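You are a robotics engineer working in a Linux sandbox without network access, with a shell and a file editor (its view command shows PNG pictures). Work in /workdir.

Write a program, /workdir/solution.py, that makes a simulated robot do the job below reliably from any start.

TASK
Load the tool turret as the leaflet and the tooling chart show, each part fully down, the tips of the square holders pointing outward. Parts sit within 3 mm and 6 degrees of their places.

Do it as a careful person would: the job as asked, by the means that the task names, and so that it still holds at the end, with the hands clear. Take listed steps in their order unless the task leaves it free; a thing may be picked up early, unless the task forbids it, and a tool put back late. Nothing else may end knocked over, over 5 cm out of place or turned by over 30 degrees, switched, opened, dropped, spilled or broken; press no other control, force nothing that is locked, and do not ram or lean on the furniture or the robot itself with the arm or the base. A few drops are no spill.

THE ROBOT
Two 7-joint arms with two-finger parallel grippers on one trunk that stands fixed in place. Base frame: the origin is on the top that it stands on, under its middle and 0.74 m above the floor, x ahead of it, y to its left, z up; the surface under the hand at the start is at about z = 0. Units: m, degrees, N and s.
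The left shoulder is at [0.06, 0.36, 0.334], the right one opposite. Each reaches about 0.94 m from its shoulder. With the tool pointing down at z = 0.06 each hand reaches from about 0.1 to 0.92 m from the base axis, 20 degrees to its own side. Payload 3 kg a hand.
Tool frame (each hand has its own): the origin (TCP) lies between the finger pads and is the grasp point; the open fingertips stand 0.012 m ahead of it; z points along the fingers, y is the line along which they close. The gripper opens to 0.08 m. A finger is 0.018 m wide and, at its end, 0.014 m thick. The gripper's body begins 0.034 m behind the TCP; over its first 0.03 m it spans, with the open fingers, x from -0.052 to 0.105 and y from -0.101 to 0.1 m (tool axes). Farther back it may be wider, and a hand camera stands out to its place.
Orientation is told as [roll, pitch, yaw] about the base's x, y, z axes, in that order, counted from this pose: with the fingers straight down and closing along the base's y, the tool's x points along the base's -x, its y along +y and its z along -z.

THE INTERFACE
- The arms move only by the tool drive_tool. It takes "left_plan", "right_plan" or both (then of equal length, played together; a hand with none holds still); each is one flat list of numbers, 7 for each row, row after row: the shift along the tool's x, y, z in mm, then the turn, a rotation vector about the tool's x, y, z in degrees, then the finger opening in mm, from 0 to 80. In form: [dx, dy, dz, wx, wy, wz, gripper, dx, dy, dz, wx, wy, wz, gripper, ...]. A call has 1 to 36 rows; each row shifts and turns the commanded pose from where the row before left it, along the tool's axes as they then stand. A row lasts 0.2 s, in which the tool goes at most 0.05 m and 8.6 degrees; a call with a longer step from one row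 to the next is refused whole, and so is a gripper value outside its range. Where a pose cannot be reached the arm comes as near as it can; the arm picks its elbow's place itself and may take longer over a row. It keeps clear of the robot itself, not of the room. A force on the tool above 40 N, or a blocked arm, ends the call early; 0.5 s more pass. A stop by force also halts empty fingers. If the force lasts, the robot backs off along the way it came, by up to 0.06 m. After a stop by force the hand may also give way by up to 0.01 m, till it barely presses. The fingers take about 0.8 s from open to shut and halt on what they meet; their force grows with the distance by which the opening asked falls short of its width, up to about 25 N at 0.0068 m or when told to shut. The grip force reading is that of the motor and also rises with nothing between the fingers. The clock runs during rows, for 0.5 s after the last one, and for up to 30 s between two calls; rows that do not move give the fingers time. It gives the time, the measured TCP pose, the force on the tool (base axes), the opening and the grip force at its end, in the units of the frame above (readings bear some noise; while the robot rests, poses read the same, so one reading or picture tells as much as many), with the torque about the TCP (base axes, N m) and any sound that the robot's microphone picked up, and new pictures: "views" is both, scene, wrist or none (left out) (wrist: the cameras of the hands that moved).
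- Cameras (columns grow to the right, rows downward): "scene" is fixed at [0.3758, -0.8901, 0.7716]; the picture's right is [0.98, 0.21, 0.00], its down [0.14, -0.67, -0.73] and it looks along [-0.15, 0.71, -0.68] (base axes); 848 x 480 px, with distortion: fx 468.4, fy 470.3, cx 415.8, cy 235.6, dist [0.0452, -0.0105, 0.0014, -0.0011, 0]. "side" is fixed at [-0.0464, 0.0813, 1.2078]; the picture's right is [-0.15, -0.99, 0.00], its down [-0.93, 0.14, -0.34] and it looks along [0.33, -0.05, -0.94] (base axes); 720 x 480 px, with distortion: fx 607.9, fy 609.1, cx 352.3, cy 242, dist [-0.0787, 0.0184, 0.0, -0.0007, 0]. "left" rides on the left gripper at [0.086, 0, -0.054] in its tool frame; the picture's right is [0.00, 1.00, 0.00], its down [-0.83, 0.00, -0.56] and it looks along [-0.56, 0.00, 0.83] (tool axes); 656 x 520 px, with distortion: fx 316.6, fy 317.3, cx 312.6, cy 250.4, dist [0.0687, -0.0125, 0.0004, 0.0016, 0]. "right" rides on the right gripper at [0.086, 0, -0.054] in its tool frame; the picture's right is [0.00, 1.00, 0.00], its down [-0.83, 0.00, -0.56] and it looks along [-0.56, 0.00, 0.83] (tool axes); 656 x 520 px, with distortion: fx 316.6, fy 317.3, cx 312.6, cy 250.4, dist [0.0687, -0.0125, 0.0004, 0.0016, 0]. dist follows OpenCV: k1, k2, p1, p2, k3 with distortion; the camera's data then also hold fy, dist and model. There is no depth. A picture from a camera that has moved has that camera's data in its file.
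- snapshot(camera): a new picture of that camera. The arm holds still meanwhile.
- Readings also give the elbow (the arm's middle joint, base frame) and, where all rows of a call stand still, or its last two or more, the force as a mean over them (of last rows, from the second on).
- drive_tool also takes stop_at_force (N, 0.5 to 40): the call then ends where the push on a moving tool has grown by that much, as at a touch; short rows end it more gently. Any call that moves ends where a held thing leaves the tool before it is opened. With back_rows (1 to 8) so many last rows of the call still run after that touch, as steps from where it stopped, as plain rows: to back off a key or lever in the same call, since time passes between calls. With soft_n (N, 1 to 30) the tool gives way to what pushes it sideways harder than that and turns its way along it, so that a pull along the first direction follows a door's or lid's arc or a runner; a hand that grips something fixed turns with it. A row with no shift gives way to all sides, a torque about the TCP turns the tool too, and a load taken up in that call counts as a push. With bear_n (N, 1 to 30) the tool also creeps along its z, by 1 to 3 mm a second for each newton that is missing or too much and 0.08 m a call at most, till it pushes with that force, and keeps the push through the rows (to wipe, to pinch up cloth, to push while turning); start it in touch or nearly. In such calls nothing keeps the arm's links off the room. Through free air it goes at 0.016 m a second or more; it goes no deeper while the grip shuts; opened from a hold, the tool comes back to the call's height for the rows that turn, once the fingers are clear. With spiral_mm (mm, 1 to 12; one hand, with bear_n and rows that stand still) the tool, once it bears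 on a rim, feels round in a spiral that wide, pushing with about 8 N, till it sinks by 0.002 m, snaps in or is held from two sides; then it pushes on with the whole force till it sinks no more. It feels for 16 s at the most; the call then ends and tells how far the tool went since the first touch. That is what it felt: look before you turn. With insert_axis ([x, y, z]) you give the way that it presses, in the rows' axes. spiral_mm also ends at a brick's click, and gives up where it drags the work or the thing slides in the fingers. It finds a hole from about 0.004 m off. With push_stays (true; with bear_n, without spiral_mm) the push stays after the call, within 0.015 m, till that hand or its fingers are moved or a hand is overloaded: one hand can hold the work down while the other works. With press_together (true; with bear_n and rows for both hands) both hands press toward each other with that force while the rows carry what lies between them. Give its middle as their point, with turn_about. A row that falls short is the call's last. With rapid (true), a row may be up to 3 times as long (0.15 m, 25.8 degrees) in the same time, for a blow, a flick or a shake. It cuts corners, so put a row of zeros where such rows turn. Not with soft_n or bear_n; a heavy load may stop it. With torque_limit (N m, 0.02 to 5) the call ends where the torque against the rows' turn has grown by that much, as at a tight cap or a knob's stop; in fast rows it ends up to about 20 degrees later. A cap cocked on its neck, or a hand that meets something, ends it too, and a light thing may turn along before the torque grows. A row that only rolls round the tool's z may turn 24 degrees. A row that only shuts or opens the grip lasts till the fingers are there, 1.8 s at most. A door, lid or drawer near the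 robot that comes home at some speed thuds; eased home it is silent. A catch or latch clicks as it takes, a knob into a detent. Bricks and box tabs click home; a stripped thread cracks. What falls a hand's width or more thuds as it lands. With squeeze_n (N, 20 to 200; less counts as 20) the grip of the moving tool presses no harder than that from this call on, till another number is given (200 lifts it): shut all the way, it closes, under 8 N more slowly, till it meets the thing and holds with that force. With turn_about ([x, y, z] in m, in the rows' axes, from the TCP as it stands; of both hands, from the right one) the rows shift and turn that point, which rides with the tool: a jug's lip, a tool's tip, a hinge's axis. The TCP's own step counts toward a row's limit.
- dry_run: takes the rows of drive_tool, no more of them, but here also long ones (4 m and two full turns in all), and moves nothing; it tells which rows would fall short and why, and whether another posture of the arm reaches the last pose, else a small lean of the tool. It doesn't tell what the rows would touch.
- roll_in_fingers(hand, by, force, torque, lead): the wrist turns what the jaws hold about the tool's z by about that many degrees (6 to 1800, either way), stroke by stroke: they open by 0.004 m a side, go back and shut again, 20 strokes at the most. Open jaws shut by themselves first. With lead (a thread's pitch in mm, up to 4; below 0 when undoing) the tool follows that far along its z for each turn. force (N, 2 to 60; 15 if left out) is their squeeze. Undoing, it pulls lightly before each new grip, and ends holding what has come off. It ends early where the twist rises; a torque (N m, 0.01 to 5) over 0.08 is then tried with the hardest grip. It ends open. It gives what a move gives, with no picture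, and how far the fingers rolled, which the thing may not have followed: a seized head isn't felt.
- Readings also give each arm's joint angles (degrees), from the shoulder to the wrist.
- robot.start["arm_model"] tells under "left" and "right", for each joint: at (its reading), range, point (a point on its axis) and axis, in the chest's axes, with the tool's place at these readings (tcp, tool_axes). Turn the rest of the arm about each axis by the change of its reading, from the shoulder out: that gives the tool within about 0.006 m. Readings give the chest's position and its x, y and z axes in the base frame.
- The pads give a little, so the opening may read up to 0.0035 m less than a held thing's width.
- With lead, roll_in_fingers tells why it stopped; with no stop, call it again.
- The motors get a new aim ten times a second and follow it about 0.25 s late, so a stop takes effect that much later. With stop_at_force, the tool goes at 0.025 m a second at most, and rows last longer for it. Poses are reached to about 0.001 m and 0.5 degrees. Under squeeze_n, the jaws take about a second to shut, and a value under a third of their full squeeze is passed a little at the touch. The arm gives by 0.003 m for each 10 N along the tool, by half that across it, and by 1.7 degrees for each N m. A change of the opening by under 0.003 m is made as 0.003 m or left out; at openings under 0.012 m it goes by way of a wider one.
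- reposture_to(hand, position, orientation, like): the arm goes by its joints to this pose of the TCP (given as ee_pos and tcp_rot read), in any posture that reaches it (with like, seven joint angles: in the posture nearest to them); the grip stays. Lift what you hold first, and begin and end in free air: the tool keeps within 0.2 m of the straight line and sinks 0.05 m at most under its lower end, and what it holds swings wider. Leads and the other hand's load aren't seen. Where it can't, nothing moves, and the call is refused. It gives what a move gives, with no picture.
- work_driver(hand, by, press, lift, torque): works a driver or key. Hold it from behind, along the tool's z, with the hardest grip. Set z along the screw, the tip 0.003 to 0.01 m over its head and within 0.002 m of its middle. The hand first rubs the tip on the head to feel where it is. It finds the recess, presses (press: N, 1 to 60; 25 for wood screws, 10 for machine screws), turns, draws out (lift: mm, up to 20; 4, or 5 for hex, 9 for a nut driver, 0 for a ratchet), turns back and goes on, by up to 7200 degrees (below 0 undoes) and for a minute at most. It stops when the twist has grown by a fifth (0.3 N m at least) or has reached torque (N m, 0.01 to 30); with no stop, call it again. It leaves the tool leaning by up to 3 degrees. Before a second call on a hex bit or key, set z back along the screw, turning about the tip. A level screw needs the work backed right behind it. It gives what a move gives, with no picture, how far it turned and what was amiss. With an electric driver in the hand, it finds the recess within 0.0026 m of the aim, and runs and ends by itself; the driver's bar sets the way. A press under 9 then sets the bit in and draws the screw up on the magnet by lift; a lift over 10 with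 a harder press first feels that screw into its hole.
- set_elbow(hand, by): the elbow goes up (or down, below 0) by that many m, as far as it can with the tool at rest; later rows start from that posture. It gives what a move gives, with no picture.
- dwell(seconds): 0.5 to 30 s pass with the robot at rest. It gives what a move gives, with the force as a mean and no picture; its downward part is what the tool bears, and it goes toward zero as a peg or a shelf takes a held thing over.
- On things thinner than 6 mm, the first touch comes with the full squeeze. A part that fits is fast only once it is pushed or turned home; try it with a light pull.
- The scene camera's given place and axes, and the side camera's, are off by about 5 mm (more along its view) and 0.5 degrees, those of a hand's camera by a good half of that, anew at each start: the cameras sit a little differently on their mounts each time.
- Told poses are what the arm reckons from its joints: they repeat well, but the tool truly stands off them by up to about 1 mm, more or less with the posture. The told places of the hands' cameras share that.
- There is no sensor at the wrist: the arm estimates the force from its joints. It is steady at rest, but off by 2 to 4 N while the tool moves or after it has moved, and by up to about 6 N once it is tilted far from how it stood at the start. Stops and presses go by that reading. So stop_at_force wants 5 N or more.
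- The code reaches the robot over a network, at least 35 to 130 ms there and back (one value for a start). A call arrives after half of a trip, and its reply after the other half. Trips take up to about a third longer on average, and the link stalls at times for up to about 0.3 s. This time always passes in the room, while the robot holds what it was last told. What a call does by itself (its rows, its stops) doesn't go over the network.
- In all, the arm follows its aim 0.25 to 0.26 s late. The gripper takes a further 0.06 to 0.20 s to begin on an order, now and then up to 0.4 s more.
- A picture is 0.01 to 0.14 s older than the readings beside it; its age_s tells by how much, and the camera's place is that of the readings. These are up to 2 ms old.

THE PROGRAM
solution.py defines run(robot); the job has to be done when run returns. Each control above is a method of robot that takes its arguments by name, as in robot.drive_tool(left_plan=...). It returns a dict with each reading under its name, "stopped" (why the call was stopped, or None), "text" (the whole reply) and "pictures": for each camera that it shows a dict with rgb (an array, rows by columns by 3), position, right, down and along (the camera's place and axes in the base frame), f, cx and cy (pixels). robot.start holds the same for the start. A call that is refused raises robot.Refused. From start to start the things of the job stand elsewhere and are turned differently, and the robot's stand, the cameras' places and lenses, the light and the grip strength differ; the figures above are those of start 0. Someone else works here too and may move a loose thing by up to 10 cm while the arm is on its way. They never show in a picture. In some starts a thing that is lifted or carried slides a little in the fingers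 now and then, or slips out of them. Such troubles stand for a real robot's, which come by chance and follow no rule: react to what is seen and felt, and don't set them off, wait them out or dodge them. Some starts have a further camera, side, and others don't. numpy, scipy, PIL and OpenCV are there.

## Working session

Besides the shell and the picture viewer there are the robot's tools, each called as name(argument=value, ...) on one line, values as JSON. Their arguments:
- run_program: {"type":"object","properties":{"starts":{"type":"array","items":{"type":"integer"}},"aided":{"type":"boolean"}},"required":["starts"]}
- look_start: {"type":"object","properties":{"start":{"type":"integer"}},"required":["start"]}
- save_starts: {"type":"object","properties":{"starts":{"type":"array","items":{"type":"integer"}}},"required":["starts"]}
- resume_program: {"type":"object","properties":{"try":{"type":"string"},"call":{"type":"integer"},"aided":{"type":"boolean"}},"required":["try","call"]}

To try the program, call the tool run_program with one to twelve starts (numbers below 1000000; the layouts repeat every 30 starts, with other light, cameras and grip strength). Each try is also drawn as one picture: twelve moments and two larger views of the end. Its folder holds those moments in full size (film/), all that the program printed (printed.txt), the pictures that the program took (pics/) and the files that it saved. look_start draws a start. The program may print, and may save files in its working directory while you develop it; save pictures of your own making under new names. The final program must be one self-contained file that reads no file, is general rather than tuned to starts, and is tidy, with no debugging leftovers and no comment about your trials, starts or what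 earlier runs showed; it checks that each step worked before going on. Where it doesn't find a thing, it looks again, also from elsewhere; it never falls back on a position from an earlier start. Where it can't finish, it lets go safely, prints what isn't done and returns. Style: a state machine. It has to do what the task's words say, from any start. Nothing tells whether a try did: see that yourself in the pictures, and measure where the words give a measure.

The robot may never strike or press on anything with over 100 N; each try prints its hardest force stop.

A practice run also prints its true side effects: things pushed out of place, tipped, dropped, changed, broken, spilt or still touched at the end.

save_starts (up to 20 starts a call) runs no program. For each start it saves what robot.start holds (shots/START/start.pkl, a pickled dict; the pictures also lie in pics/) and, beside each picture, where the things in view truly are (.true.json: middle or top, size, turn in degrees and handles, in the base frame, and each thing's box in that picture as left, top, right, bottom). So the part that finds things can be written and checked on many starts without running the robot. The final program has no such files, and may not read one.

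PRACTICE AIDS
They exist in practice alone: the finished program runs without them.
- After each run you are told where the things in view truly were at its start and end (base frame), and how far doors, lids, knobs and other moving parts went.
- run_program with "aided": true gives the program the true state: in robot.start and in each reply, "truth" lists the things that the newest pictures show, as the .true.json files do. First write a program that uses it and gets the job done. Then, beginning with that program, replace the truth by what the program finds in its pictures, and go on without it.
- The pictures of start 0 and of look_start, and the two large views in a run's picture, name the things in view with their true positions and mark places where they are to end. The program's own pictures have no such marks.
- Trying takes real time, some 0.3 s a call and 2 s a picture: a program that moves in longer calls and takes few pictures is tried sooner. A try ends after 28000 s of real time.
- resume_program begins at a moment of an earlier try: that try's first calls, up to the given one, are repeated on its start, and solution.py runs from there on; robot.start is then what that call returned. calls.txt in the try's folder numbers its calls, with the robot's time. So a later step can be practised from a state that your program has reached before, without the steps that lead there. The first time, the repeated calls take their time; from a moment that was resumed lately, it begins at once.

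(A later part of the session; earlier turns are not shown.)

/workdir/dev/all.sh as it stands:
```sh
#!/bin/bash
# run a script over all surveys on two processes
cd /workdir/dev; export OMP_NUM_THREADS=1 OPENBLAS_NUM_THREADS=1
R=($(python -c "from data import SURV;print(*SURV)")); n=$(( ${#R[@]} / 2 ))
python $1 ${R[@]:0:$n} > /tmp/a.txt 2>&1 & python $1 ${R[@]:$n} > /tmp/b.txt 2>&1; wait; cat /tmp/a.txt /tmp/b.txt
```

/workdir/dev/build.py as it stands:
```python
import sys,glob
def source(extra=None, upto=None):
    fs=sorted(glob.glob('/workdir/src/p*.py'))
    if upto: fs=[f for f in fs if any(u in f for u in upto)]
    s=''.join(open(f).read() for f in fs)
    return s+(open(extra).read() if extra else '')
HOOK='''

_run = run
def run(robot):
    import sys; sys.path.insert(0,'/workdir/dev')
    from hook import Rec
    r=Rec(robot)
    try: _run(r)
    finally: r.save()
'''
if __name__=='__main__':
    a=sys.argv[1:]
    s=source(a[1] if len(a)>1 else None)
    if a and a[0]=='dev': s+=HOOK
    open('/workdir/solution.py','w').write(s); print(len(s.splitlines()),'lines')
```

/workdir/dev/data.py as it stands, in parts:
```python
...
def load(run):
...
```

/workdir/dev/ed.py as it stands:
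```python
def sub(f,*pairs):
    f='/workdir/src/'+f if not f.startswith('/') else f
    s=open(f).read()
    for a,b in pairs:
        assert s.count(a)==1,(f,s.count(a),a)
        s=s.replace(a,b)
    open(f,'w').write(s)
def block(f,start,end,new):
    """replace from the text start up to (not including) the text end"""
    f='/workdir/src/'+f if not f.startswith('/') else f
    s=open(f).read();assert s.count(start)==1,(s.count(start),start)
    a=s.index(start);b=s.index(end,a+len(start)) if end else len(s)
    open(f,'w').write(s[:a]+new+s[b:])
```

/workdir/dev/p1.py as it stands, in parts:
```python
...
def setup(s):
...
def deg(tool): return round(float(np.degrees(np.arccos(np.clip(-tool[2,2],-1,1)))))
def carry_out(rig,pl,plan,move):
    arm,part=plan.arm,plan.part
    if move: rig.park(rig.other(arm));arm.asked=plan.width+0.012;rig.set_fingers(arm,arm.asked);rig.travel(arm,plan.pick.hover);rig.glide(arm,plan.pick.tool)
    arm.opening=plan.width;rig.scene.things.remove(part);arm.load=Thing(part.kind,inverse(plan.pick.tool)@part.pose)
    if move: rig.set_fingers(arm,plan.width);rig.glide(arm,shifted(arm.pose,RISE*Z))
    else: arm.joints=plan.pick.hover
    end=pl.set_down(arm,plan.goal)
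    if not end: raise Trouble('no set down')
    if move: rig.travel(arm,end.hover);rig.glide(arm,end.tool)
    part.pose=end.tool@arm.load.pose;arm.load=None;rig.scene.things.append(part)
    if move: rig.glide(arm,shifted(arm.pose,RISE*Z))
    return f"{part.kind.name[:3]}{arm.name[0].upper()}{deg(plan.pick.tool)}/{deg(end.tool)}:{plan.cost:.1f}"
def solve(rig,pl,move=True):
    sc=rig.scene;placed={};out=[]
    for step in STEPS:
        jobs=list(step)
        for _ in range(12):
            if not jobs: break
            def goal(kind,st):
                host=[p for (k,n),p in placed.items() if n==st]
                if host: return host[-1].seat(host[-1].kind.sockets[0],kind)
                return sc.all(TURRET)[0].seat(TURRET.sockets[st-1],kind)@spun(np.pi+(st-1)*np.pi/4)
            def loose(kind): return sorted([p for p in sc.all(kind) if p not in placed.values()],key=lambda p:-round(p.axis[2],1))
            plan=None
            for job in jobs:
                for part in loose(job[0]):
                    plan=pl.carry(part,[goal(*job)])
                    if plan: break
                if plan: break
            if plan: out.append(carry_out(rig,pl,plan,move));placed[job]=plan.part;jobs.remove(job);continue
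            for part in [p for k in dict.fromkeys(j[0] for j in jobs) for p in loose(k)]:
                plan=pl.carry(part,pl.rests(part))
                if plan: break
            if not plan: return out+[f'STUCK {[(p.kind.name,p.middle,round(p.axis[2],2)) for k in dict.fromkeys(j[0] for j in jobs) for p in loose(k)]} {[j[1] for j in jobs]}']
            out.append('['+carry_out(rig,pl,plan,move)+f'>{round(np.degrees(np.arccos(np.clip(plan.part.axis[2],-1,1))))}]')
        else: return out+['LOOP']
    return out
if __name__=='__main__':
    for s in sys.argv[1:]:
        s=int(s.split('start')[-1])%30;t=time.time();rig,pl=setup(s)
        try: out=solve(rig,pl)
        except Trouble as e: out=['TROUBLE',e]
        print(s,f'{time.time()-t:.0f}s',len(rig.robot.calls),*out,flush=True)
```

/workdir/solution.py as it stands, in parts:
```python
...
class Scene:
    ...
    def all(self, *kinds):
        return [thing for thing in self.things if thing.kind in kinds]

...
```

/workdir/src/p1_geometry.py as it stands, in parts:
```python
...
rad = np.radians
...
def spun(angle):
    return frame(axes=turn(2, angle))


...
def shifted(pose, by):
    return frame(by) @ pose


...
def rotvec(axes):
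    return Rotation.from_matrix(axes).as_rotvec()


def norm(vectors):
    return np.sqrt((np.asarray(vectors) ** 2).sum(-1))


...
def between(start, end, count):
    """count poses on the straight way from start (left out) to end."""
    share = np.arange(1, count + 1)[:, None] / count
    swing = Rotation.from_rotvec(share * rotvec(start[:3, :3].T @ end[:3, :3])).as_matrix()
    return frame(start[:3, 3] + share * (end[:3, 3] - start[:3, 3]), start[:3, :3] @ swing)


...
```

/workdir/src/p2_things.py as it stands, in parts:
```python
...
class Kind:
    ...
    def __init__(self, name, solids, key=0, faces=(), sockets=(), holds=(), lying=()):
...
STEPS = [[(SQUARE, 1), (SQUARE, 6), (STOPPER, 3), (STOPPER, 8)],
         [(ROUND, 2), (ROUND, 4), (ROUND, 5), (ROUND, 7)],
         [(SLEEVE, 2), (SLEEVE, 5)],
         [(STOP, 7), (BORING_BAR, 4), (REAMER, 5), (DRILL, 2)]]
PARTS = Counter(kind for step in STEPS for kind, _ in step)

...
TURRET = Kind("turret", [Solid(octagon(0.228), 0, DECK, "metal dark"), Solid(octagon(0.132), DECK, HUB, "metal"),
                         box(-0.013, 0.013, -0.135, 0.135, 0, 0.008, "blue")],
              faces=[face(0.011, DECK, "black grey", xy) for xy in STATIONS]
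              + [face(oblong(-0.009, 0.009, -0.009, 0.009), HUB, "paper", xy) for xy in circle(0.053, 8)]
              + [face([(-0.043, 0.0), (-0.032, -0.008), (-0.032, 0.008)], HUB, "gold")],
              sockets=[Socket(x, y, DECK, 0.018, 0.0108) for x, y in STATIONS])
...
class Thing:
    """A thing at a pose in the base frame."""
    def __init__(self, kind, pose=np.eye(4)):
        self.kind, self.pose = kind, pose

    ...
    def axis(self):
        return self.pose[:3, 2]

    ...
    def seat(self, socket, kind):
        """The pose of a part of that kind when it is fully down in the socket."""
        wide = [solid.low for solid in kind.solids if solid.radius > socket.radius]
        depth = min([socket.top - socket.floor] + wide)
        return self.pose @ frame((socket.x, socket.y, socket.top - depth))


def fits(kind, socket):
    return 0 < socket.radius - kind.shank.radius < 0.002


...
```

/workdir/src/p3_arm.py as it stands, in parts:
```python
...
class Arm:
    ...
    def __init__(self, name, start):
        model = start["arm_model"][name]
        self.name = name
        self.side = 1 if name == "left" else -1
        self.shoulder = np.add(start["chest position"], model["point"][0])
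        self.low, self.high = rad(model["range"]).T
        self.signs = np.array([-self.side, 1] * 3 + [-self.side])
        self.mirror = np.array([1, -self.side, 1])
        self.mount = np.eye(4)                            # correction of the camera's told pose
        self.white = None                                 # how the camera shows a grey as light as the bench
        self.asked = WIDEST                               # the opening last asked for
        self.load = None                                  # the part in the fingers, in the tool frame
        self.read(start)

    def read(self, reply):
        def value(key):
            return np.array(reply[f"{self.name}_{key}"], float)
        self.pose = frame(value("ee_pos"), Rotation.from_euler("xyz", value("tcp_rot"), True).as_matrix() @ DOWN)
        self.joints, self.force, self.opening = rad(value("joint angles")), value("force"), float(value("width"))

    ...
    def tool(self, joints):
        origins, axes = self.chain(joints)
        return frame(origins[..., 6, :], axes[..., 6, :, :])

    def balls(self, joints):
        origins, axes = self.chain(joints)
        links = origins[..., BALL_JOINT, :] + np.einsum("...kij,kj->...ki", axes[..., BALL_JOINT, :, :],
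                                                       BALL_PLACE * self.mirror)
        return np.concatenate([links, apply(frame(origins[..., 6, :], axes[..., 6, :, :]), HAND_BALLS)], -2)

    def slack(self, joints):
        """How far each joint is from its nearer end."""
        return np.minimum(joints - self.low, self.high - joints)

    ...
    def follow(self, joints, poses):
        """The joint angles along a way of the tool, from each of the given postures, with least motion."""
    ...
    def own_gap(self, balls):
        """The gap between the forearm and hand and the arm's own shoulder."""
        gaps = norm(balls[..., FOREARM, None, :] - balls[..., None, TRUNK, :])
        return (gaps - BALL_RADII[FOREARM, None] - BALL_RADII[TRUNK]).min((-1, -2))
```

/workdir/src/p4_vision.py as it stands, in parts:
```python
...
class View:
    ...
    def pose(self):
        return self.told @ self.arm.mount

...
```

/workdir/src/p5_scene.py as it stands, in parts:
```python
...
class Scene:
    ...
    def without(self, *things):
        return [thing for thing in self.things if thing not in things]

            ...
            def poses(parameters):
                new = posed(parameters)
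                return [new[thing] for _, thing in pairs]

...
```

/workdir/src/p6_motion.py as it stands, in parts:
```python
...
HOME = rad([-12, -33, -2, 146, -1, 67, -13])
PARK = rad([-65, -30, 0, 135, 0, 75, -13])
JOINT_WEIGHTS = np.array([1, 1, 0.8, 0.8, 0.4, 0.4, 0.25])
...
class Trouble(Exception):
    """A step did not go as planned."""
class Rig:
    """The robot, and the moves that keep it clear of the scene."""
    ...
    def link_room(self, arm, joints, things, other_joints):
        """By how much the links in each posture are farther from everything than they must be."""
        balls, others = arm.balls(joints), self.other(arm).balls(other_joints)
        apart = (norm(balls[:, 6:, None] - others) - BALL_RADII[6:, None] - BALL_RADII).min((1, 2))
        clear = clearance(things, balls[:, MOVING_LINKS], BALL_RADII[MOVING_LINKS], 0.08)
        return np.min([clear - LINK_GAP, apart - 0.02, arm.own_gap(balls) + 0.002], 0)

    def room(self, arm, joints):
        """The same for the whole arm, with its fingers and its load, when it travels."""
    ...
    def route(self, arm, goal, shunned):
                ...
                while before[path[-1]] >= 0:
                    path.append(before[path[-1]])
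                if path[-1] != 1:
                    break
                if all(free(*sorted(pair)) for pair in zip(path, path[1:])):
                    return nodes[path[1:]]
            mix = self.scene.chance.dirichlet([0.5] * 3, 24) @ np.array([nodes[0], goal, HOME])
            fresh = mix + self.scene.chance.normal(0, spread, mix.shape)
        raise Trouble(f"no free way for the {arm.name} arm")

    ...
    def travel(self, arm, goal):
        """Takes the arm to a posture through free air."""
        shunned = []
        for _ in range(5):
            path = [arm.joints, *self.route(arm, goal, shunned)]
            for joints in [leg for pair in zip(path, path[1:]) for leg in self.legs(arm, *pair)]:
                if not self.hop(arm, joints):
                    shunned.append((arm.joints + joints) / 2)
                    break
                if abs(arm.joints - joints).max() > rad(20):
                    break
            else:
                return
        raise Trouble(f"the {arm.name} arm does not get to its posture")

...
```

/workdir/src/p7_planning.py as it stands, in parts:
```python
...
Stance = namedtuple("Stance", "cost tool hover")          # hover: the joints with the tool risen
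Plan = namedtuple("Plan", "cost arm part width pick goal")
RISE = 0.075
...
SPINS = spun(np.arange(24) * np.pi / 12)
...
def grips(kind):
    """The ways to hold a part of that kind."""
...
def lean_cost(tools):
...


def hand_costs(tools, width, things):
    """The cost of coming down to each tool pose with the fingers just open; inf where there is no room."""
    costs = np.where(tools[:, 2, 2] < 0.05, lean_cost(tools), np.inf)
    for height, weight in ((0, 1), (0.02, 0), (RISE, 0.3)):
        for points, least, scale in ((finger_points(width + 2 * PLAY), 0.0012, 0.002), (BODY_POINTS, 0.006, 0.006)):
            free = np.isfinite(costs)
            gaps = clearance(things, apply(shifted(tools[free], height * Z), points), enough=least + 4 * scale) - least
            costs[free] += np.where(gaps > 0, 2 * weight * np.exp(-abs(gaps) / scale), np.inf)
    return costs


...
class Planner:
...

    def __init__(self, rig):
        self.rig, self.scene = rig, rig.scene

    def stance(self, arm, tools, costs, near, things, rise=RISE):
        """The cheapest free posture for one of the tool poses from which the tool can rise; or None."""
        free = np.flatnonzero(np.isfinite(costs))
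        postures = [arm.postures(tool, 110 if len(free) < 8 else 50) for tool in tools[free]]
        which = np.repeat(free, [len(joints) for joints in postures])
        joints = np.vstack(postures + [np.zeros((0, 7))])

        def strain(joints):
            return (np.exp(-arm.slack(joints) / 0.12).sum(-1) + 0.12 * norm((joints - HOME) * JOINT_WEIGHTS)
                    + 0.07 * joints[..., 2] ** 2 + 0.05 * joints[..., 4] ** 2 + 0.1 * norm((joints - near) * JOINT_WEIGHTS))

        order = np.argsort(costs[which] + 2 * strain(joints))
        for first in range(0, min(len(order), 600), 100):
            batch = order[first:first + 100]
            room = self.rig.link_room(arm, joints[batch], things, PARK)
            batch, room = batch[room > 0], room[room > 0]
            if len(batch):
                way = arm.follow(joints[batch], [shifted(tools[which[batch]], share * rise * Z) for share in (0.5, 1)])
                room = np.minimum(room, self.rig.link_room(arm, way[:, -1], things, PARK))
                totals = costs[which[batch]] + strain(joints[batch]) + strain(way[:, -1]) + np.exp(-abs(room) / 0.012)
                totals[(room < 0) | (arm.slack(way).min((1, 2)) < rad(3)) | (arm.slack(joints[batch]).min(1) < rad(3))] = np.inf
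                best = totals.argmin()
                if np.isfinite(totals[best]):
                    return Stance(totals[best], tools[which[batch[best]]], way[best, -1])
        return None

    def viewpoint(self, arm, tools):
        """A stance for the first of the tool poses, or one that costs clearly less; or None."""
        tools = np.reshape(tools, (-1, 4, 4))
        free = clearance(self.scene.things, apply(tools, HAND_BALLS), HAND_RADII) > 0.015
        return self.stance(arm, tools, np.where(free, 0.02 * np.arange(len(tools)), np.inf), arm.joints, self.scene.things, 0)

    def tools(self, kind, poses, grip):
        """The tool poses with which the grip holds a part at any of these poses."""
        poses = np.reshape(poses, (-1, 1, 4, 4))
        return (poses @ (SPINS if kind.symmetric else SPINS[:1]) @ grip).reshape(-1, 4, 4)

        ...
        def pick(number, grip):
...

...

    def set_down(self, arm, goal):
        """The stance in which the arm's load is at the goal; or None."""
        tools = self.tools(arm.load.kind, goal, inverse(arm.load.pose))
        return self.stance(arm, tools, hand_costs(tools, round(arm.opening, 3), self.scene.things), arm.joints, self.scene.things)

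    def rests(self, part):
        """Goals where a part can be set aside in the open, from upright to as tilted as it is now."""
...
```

```bash
cd /workdir/dev; cat > p2.py <<'EOF'
from p1 import *
import traceback
_g=Rig.glide
def glide(self,arm,goal,*a,**k):
    q=arm.joints.copy();p=arm.pose.copy()
    try: _g(self,arm,goal,*a,**k)
    except Trouble: print('  from',np.degrees(q).round(),p[:3,3],'to',np.degrees(arm.joints).round(),arm.pose[:3,3],'goal',goal[:3,3],'turn',np.degrees(norm(rotvec(p[:3,:3].T@goal[:3,:3]))).round());raise
Rig.glide=glide
_r=Rig.route
def route(self,arm,goal,sh):
    try: return _r(self,arm,goal,sh)
    except Trouble:
        n=np.array([arm.joints,goal]);print('  route',np.degrees(n).round(),arm.tool(n)[:,:3,3],'room',self.room(arm,n),'links',self.link_room(arm,n,self.scene.things,PARK),'own',arm.own_gap(arm.balls(n)),arm.load and arm.load.kind.name)
        for j in n: p=arm.tool(j);w=arm.follow(j,between(p,shifted(p,0.18*Z),6));print('   up',self.room(arm,w),np.degrees(arm.slack(w).min(1)).round())
        raise
Rig.route=route
for s in map(int,sys.argv[1:]):
    rig,pl=setup(s);print(s)
    try: solve(rig,pl)
    except Trouble as e: print(e)
EOF
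python p2.py 25 29 11 13 12 4 23 2>&1
```

```text
sol:1216: RuntimeWarning: overflow encountered in exp
25
  from [  24.  -19.   48.  165.   28.   31. -134.] [0.204 0.049 0.151] to [ 13.   6.  45. 165. -23.  12. -98.] [0.206 0.053 0.075] goal [0.204 0.049 0.076] turn 0.0
the left hand fell short (out of reach)
29
  from [  10.  -25.   53.  168.   37.   34. -152.] [ 0.253 -0.1    0.151] to [ -18.    3.   67.  170.  -17.    8. -115.] [ 0.247 -0.104  0.075] goal [ 0.253 -0.1    0.076] turn 0.0
the right hand fell short (out of reach)
11
  from [ -10.    5.   -0.  158. -136.  -22.   53.] [0.317 0.296 0.114] to [ -44.   19.   21.  163. -111.   -6.   11.] [0.305 0.321 0.043] goal [0.317 0.296 0.039] turn 0.0
the left hand fell short (out of reach)
13
  from [-41.  -0.   1. 167. 140. -22. -35.] [ 0.123 -0.545  0.114] to [ 21.  15. -53. 190.  45. -14.  69.] [ 0.082 -0.552  0.068] goal [ 0.121 -0.545  0.039] turn 0.0
the right hand fell short (out of reach)
12
  route [[ -51.    4.   -9.  149.    2.   26.  -37.]
 [  -1.   18.   25.  156.  -40.   27. -164.]] [[ 0.275 -0.741  0.127]
 [ 0.341 -0.205  0.023]] room [ 0.01  -0.048] links [0.068 0.039] own [0.161 0.106] square holder
   up [0.01 0.01 0.01 0.01 0.01 0.01] [25. 25. 27. 28. 30. 33.]
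   up [-0.045 -0.044 -0.022  0.006  0.01   0.01 ] [15. 14. 13. 13. 11.  8.]
no free way for the right arm
4
  route [[ -25.   -4.   -8.  168. -159.  -24.   -3.]
 [  27.    6.   32.  135.   13.   48. -131.]] [[ 0.212  0.385  0.12 ]
 [ 0.283 -0.061  0.185]] room [0.01 0.01] links [0.033 0.068] own [0.031 0.194] sleeve
   up [0.01 0.01 0.01 0.01 0.01 0.01] [  0.  -4. -11. -17. -23. -28.]
   up [0.01 0.01 0.01 0.01 0.01 0.01] [40. 41. 43. 46. 48. 51.]
no free way for the left arm
23
  route [[ 27.  10.  19. 133.  10.  48.  38.]
 [-12. -60. 103. 122.  69.  65. -35.]] [[ 0.378 -0.001  0.156]
 [ 0.004 -0.185  0.132]] room [0.01  0.008] links [0.068 0.008] own [0.195 0.229] None
   up [0.01 0.01 0.01 0.01 0.01 0.01] [42. 43. 44. 46. 49. 51.]
   up [-0.006 -0.021 -0.035 -0.052 -0.061 -0.061] [40. 42. 43. 44. 45. 46.]
no free way for the left arm
```

```bash
cd /workdir/dev; python - <<'EOF'
from ed import *
block('p7_planning.py',"    def __init__(self, rig):","    def viewpoint",'''    def __init__(self, rig):
        self.rig, self.scene = rig, rig.scene

    def stance(self, arm, tools, costs, near, things, rise=RISE):
        """The cheapest free posture for one of the tool poses from which the tool can rise; or None."""
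        free = np.flatnonzero(np.isfinite(costs))
        postures = [arm.postures(tool, 110 if len(free) < 8 else 50) for tool in tools[free]]
        which = np.repeat(free, [len(joints) for joints in postures])
        joints = np.vstack(postures + [np.zeros((0, 7))])

        def strain(joints):
            return (np.exp(-abs(arm.slack(joints)) / 0.12).sum(-1) + 0.12 * norm((joints - HOME) * JOINT_WEIGHTS)
                    + 0.07 * joints[..., 2] ** 2 + 0.05 * joints[..., 4] ** 2 + 0.1 * norm((joints - near) * JOINT_WEIGHTS))

        order = np.argsort(costs[which] + 2 * strain(joints))
        for first in range(0, min(len(order), 600), 100):
            batch = order[first:first + 100]
            room = self.rig.link_room(arm, joints[batch], things, PARK)
            batch, room = batch[room > 0], room[room > 0]
            if not len(batch):
                continue
            way = arm.follow(joints[batch], [shifted(tools[which[batch]], z * Z) for z in np.linspace(0, rise, 4)])
            room = np.minimum(room, self.rig.link_room(arm, way[:, -1], things, PARK))
            swing = norm(np.diff(way, axis=1)).max(1)
            good = (room > 0) & (arm.slack(way).min((1, 2)) > rad(3)) & (swing < 0.22)
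            for barred in arm.barred:
                good &= norm(way[:, -1] - barred) > 0.8
            totals = (costs[which[batch]] + strain(way[:, 0]) + strain(way[:, -1]) + np.exp(-abs(room) / 0.012)
                      + 10 * np.maximum(swing - 0.1, 0))
            if good.any():
                best = np.where(good, totals, np.inf).argmin()
                return Stance(totals[best], tools[which[batch[best]]], way[best, -1])
        return None

''')
block('p7_planning.py',"    def tools(self","    def set_down",'''    def picks(self, part, grip, things):
        """The stances, by arm, in which the part can be taken with the grip."""
        tools = holding(part.kind, part.pose, grip.pose)
        costs = hand_costs(tools, grip.width, things)
        stances = {arm: self.stance(arm, tools, costs, arm.joints, things) for arm in self.rig.arms}
        return {arm: stance for arm, stance in stances.items() if stance}

    def effort(self, part, things):
        """The cost of picking the part up among these things, unless it is plainly easy."""
        least = np.inf
        for bound, grip in ranked(part.kind, part.pose):
            if bound > least - 0.8 or least < 2:
                break
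            least = min([least] + [grip.cost + stance.cost for stance in self.picks(part, grip, things).values()])
        return least

    def carry(self, part, goals):
        """The cheapest plan to take the part to the first of the goals that it can get to; or None.

        Each goal is one or more poses that are equally good.
        """
        things, picks = self.scene.without(part), {}
        for goal in goals:
            best = None
            for bound, grip in ranked(part.kind, part.pose, goal):
                if best and bound > best.cost - 1.2:
                    break
                if id(grip) not in picks:
                    picks[id(grip)] = self.picks(part, grip, things)
                if not picks[id(grip)]:
                    continue
                tools = holding(part.kind, goal, grip.pose)
                costs = hand_costs(tools, grip.width, things)
                for arm, start in picks[id(grip)].items():
                    end = self.stance(arm, tools, costs, start.hover, things)
                    if end and (not best or grip.cost + start.cost + end.cost < best.cost):
                        best = Plan(grip.cost + start.cost + end.cost, arm, part, grip.width, start, goal)
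            if best:
                return best
        return None

''')
sub('p7_planning.py',("self.tools(arm.load.kind","holding(arm.load.kind"),('''def hand_costs(''','''def holding(kind, poses, grip):
    """The tool poses with which the grip holds a part at any of these poses."""
    return (np.reshape(poses, (-1, 1, 4, 4)) @ (SPINS if kind.symmetric else SPINS[:1]) @ grip).reshape(-1, 4, 4)


def ranked(kind, *ends):
    """The grips worth trying for a part that has to be held at these poses, each after its least cost."""
    bounds = [(grip.cost + sum(lean_cost(holding(kind, poses, grip.pose)).min() for poses in ends), grip)
              for grip in grips(kind)]
    return sorted((pair for pair in bounds if pair[0] < 7), key=lambda pair: pair[0])


def hand_costs('''))
sub('p3_arm.py',("""        self.read(start)
""","""        self.barred = []                                  # postures to which no way was found
        self.read(start)
"""))
sub('p6_motion.py',("""        raise Trouble(f"no free way""","""        arm.barred.append(goal)
        raise Trouble(f"no free way"""),("""        raise Trouble(f"the {arm.name} arm does not get""","""        arm.barred.append(goal)
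        raise Trouble(f"the {arm.name} arm does not get"""))
sub('p2_things.py',('''def fits(''','''def loaded(turret, placed):
    """For each job of the leaflet, its part: the one in `placed`, or else one as it is to sit."""
    parts, hosts = {}, {}
    for kind, station in JOBS:
        if station in hosts:
            pose = hosts[station].seat(hosts[station].kind.sockets[0], kind)
        else:
            socket = TURRET.sockets[station - 1]
            pose = turret.seat(socket, kind) @ spun(np.arctan2(socket.y, socket.x))
        parts[kind, station] = hosts[station] = placed.get((kind, station)) or Thing(kind, pose)
    return parts


def fits('''),("PARTS = Counter(kind for step in STEPS for kind, _ in step)","JOBS = [job for step in STEPS for job in step]\nPARTS = Counter(kind for kind, _ in JOBS)"))
block('/workdir/dev/p1.py',"def solve(","if __name__",'''def solve(rig,pl,move=True):
    sc=rig.scene;placed={};out=[];tur=sc.all(TURRET)[0]
    def loose(*kinds): return sorted([p for p in sc.all(*kinds) if p not in placed.values()],key=lambda p:-round(p.axis[2],1))
    def do(plan,aside):
        for _ in range(1):
            try: o=carry_out(rig,pl,plan,move)
            except Trouble as e:
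                if plan.arm.load: raise
                out.append(f'!{e}');return False
        out.append('['+o+f'>{round(np.degrees(np.arccos(np.clip(plan.part.axis[2],-1,1))))}]' if aside else o);return True
    for part in loose(*PARTS):
        last=max(i for i,j in enumerate(JOBS) if j[0] is part.kind)
        future=[p for p in list(loaded(tur,{}).values())[:max(last,4)]]
        if min(norm(p.middle-part.middle) for p in future)>0.2: continue
        later=pl.effort(part,sc.without(part)+future)
        if later>4 and pl.effort(part,sc.without(part))<later-1:
            plan=pl.carry(part,pl.rests(part))
            if plan: out.append(f'early{later:.1f}');do(plan,True)
    for step in STEPS:
        jobs=list(step)
        for _ in range(12):
            if not jobs: break
            plan=None
            for job in jobs:
                for part in loose(job[0]):
                    plan=pl.carry(part,[loaded(tur,placed)[job].pose])
                    if plan: break
                if plan: break
            if plan:
                if do(plan,False): placed[job]=plan.part;jobs.remove(job)
                continue
            for part in loose(*[j[0] for j in jobs]):
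                plan=pl.carry(part,pl.rests(part))
                if plan: break
            if not plan: return out+[f'STUCK {[(p.kind.name,p.middle,round(p.axis[2],2)) for p in loose(*[j[0] for j in jobs])]} {[j[1] for j in jobs]}']
            do(plan,True)
        else: return out+['LOOP']
    return out
''')
sub('/workdir/dev/p1.py',("    return f\"{part.kind.name[:3]}{arm.name[0].upper()}{deg(plan.pick.tool)}/{deg(end.tool)}:{plan.cost:.1f}\"","    return f\"{part.kind.name[:3]}{arm.name[0].upper()}{deg(plan.pick.tool)}/{deg(end.tool)}:{plan.cost:.1f}\" if plan.cost>4.5 or deg(end.tool)>35 else part.kind.name[:3]"))
EOF
./all.sh p1.py
```

```text
1 34s 159 squ squ red red rou rou rou rou sle sle sto bor rea twi
13 16s 53 TROUBLE no free way for the right arm
15 38s 178 early4.4 [squ>0] squ squ red red rou rou rou [rouR15/90:11.3>0] rouR60/60:7.3 sle sleR45/45:7.8 sto bor rea twi
22 27s 143 squ squ red redR28/45:6.1 rou rou rou rou sle sle stoR60/60:6.1 bor rea twi
23 56s 194 squ squ redR45/45:7.0 [redL19/0:5.9>180] [redL60/30:5.2>90] [red>70] redL25/45:6.5 rou rou rou !no free way for the left arm rou sleL15/15:5.0 sle sto bor rea twi
25 33s 155 squ squ red !no free way for the right arm redL17/60:13.2 rou rou rou rou sle sle sto bor rea twi
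27 54s 183 redL30/30:4.7 red [squ>0] squ [squ>90] [squL30/60:6.3>0] squ rou rou rou rou sle sle sto bor rea twi
28 31s 149 squ squ red redL28/45:7.4 rou rou rou rou sle sle sto bor rea twi
3 34s 172 squL45/45:6.3 squ red [red>180] [redL60/30:5.1>90] redL30/60:8.1 rou rou rou rouR60/60:6.4 sle sle stoL23/60:6.0 bor rea twi
4 16s 90 TROUBLE no free way for the left arm
7 27s 149 earlyinf [sle>0] squ squ red redR29/75:8.9 rou rou rou rou sle sle sto bor rea twi
8 11s 28 squ red red STUCK [('square holder', array([ 0.256, -0.117,  0.031]), np.float64(1.0))] [6]
10 28s 159 squ squ red red rou rou rou rou sle sle sto bor rea twi
11 52s 195 earlyinf [sto>0] red red [squ>0] squR15/15:4.6 [squR30/30:5.1>0] squ rou rou rou rou sle sle sto bor rea twi
12 27s 162 squ squ red red rou rou rou rouR45/45:4.5 sle sle sto bor rea twi
14 37s 164 squ squ red redR45/45:8.1 rou rou rou rou sle sle stoR45/45:3.5 bor rea twi
2 32s 154 earlyinf [squ>0] squR45/45:7.1 squ red red rou rou rou rou sle sle sto bor rea twi
0 26s 153 squ squ red red rou rou rou rou sle sleL30/30:4.6 stoR45/45:4.0 bor rea twi
5 33s 137 squ squ red redL15/15:4.9 rou rou rou rou sle sle sto bor rea twi
6 22s 145 squ squL45/45:4.3 red red rou rou rou rou sle sle sto bor rea twi
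9 34s 141 squ red red [squR15/15:5.9>0] squ rou rou rou rou sle sleR45/45:6.3 sto bor rea twi
16 36s 157 squ red red [squ>0] squ rou rou rou rou sleR30/30:4.6 sle sto bor rea twi
17 33s 145 squL45/45:6.2 squ red redL15/15:5.2 rou rou rou rou sleR45/45:6.6 sle sto bor rea twi
18 33s 166 squL45/45:8.3 squ red redL45/45:6.7 rou rou rou rou sle sle sto bor rea twi
19 37s 164 squ red red [squ>0] squ rou rou rou rou sle sle sto bor rea twi
20 26s 133 squ squ red red rou rou rou rou sleR30/30:5.8 sle sto bor reaR45/45:3.4 twi
21 45s 166 earlyinf [redR15/15:4.8>0] squ red red [squL15/15:5.3>0] squ rou rou rou rouL30/30:4.6 sle sle sto bor rea twi
24 32s 160 squ red red [squL15/15:4.6>0] squ rou rou rou rou sle sle stoR45/45:6.0 bor rea twi
26 41s 176 earlyinf [rouR15/15:6.9>0] earlyinf [sleR15/15:6.2>0] squR15/15:5.8 squ red red rou rou rou rou sle sle sto bor rea twi
29 33s 152 squ squ red red rou rou rou rou sle sle sto bor rea twi
```

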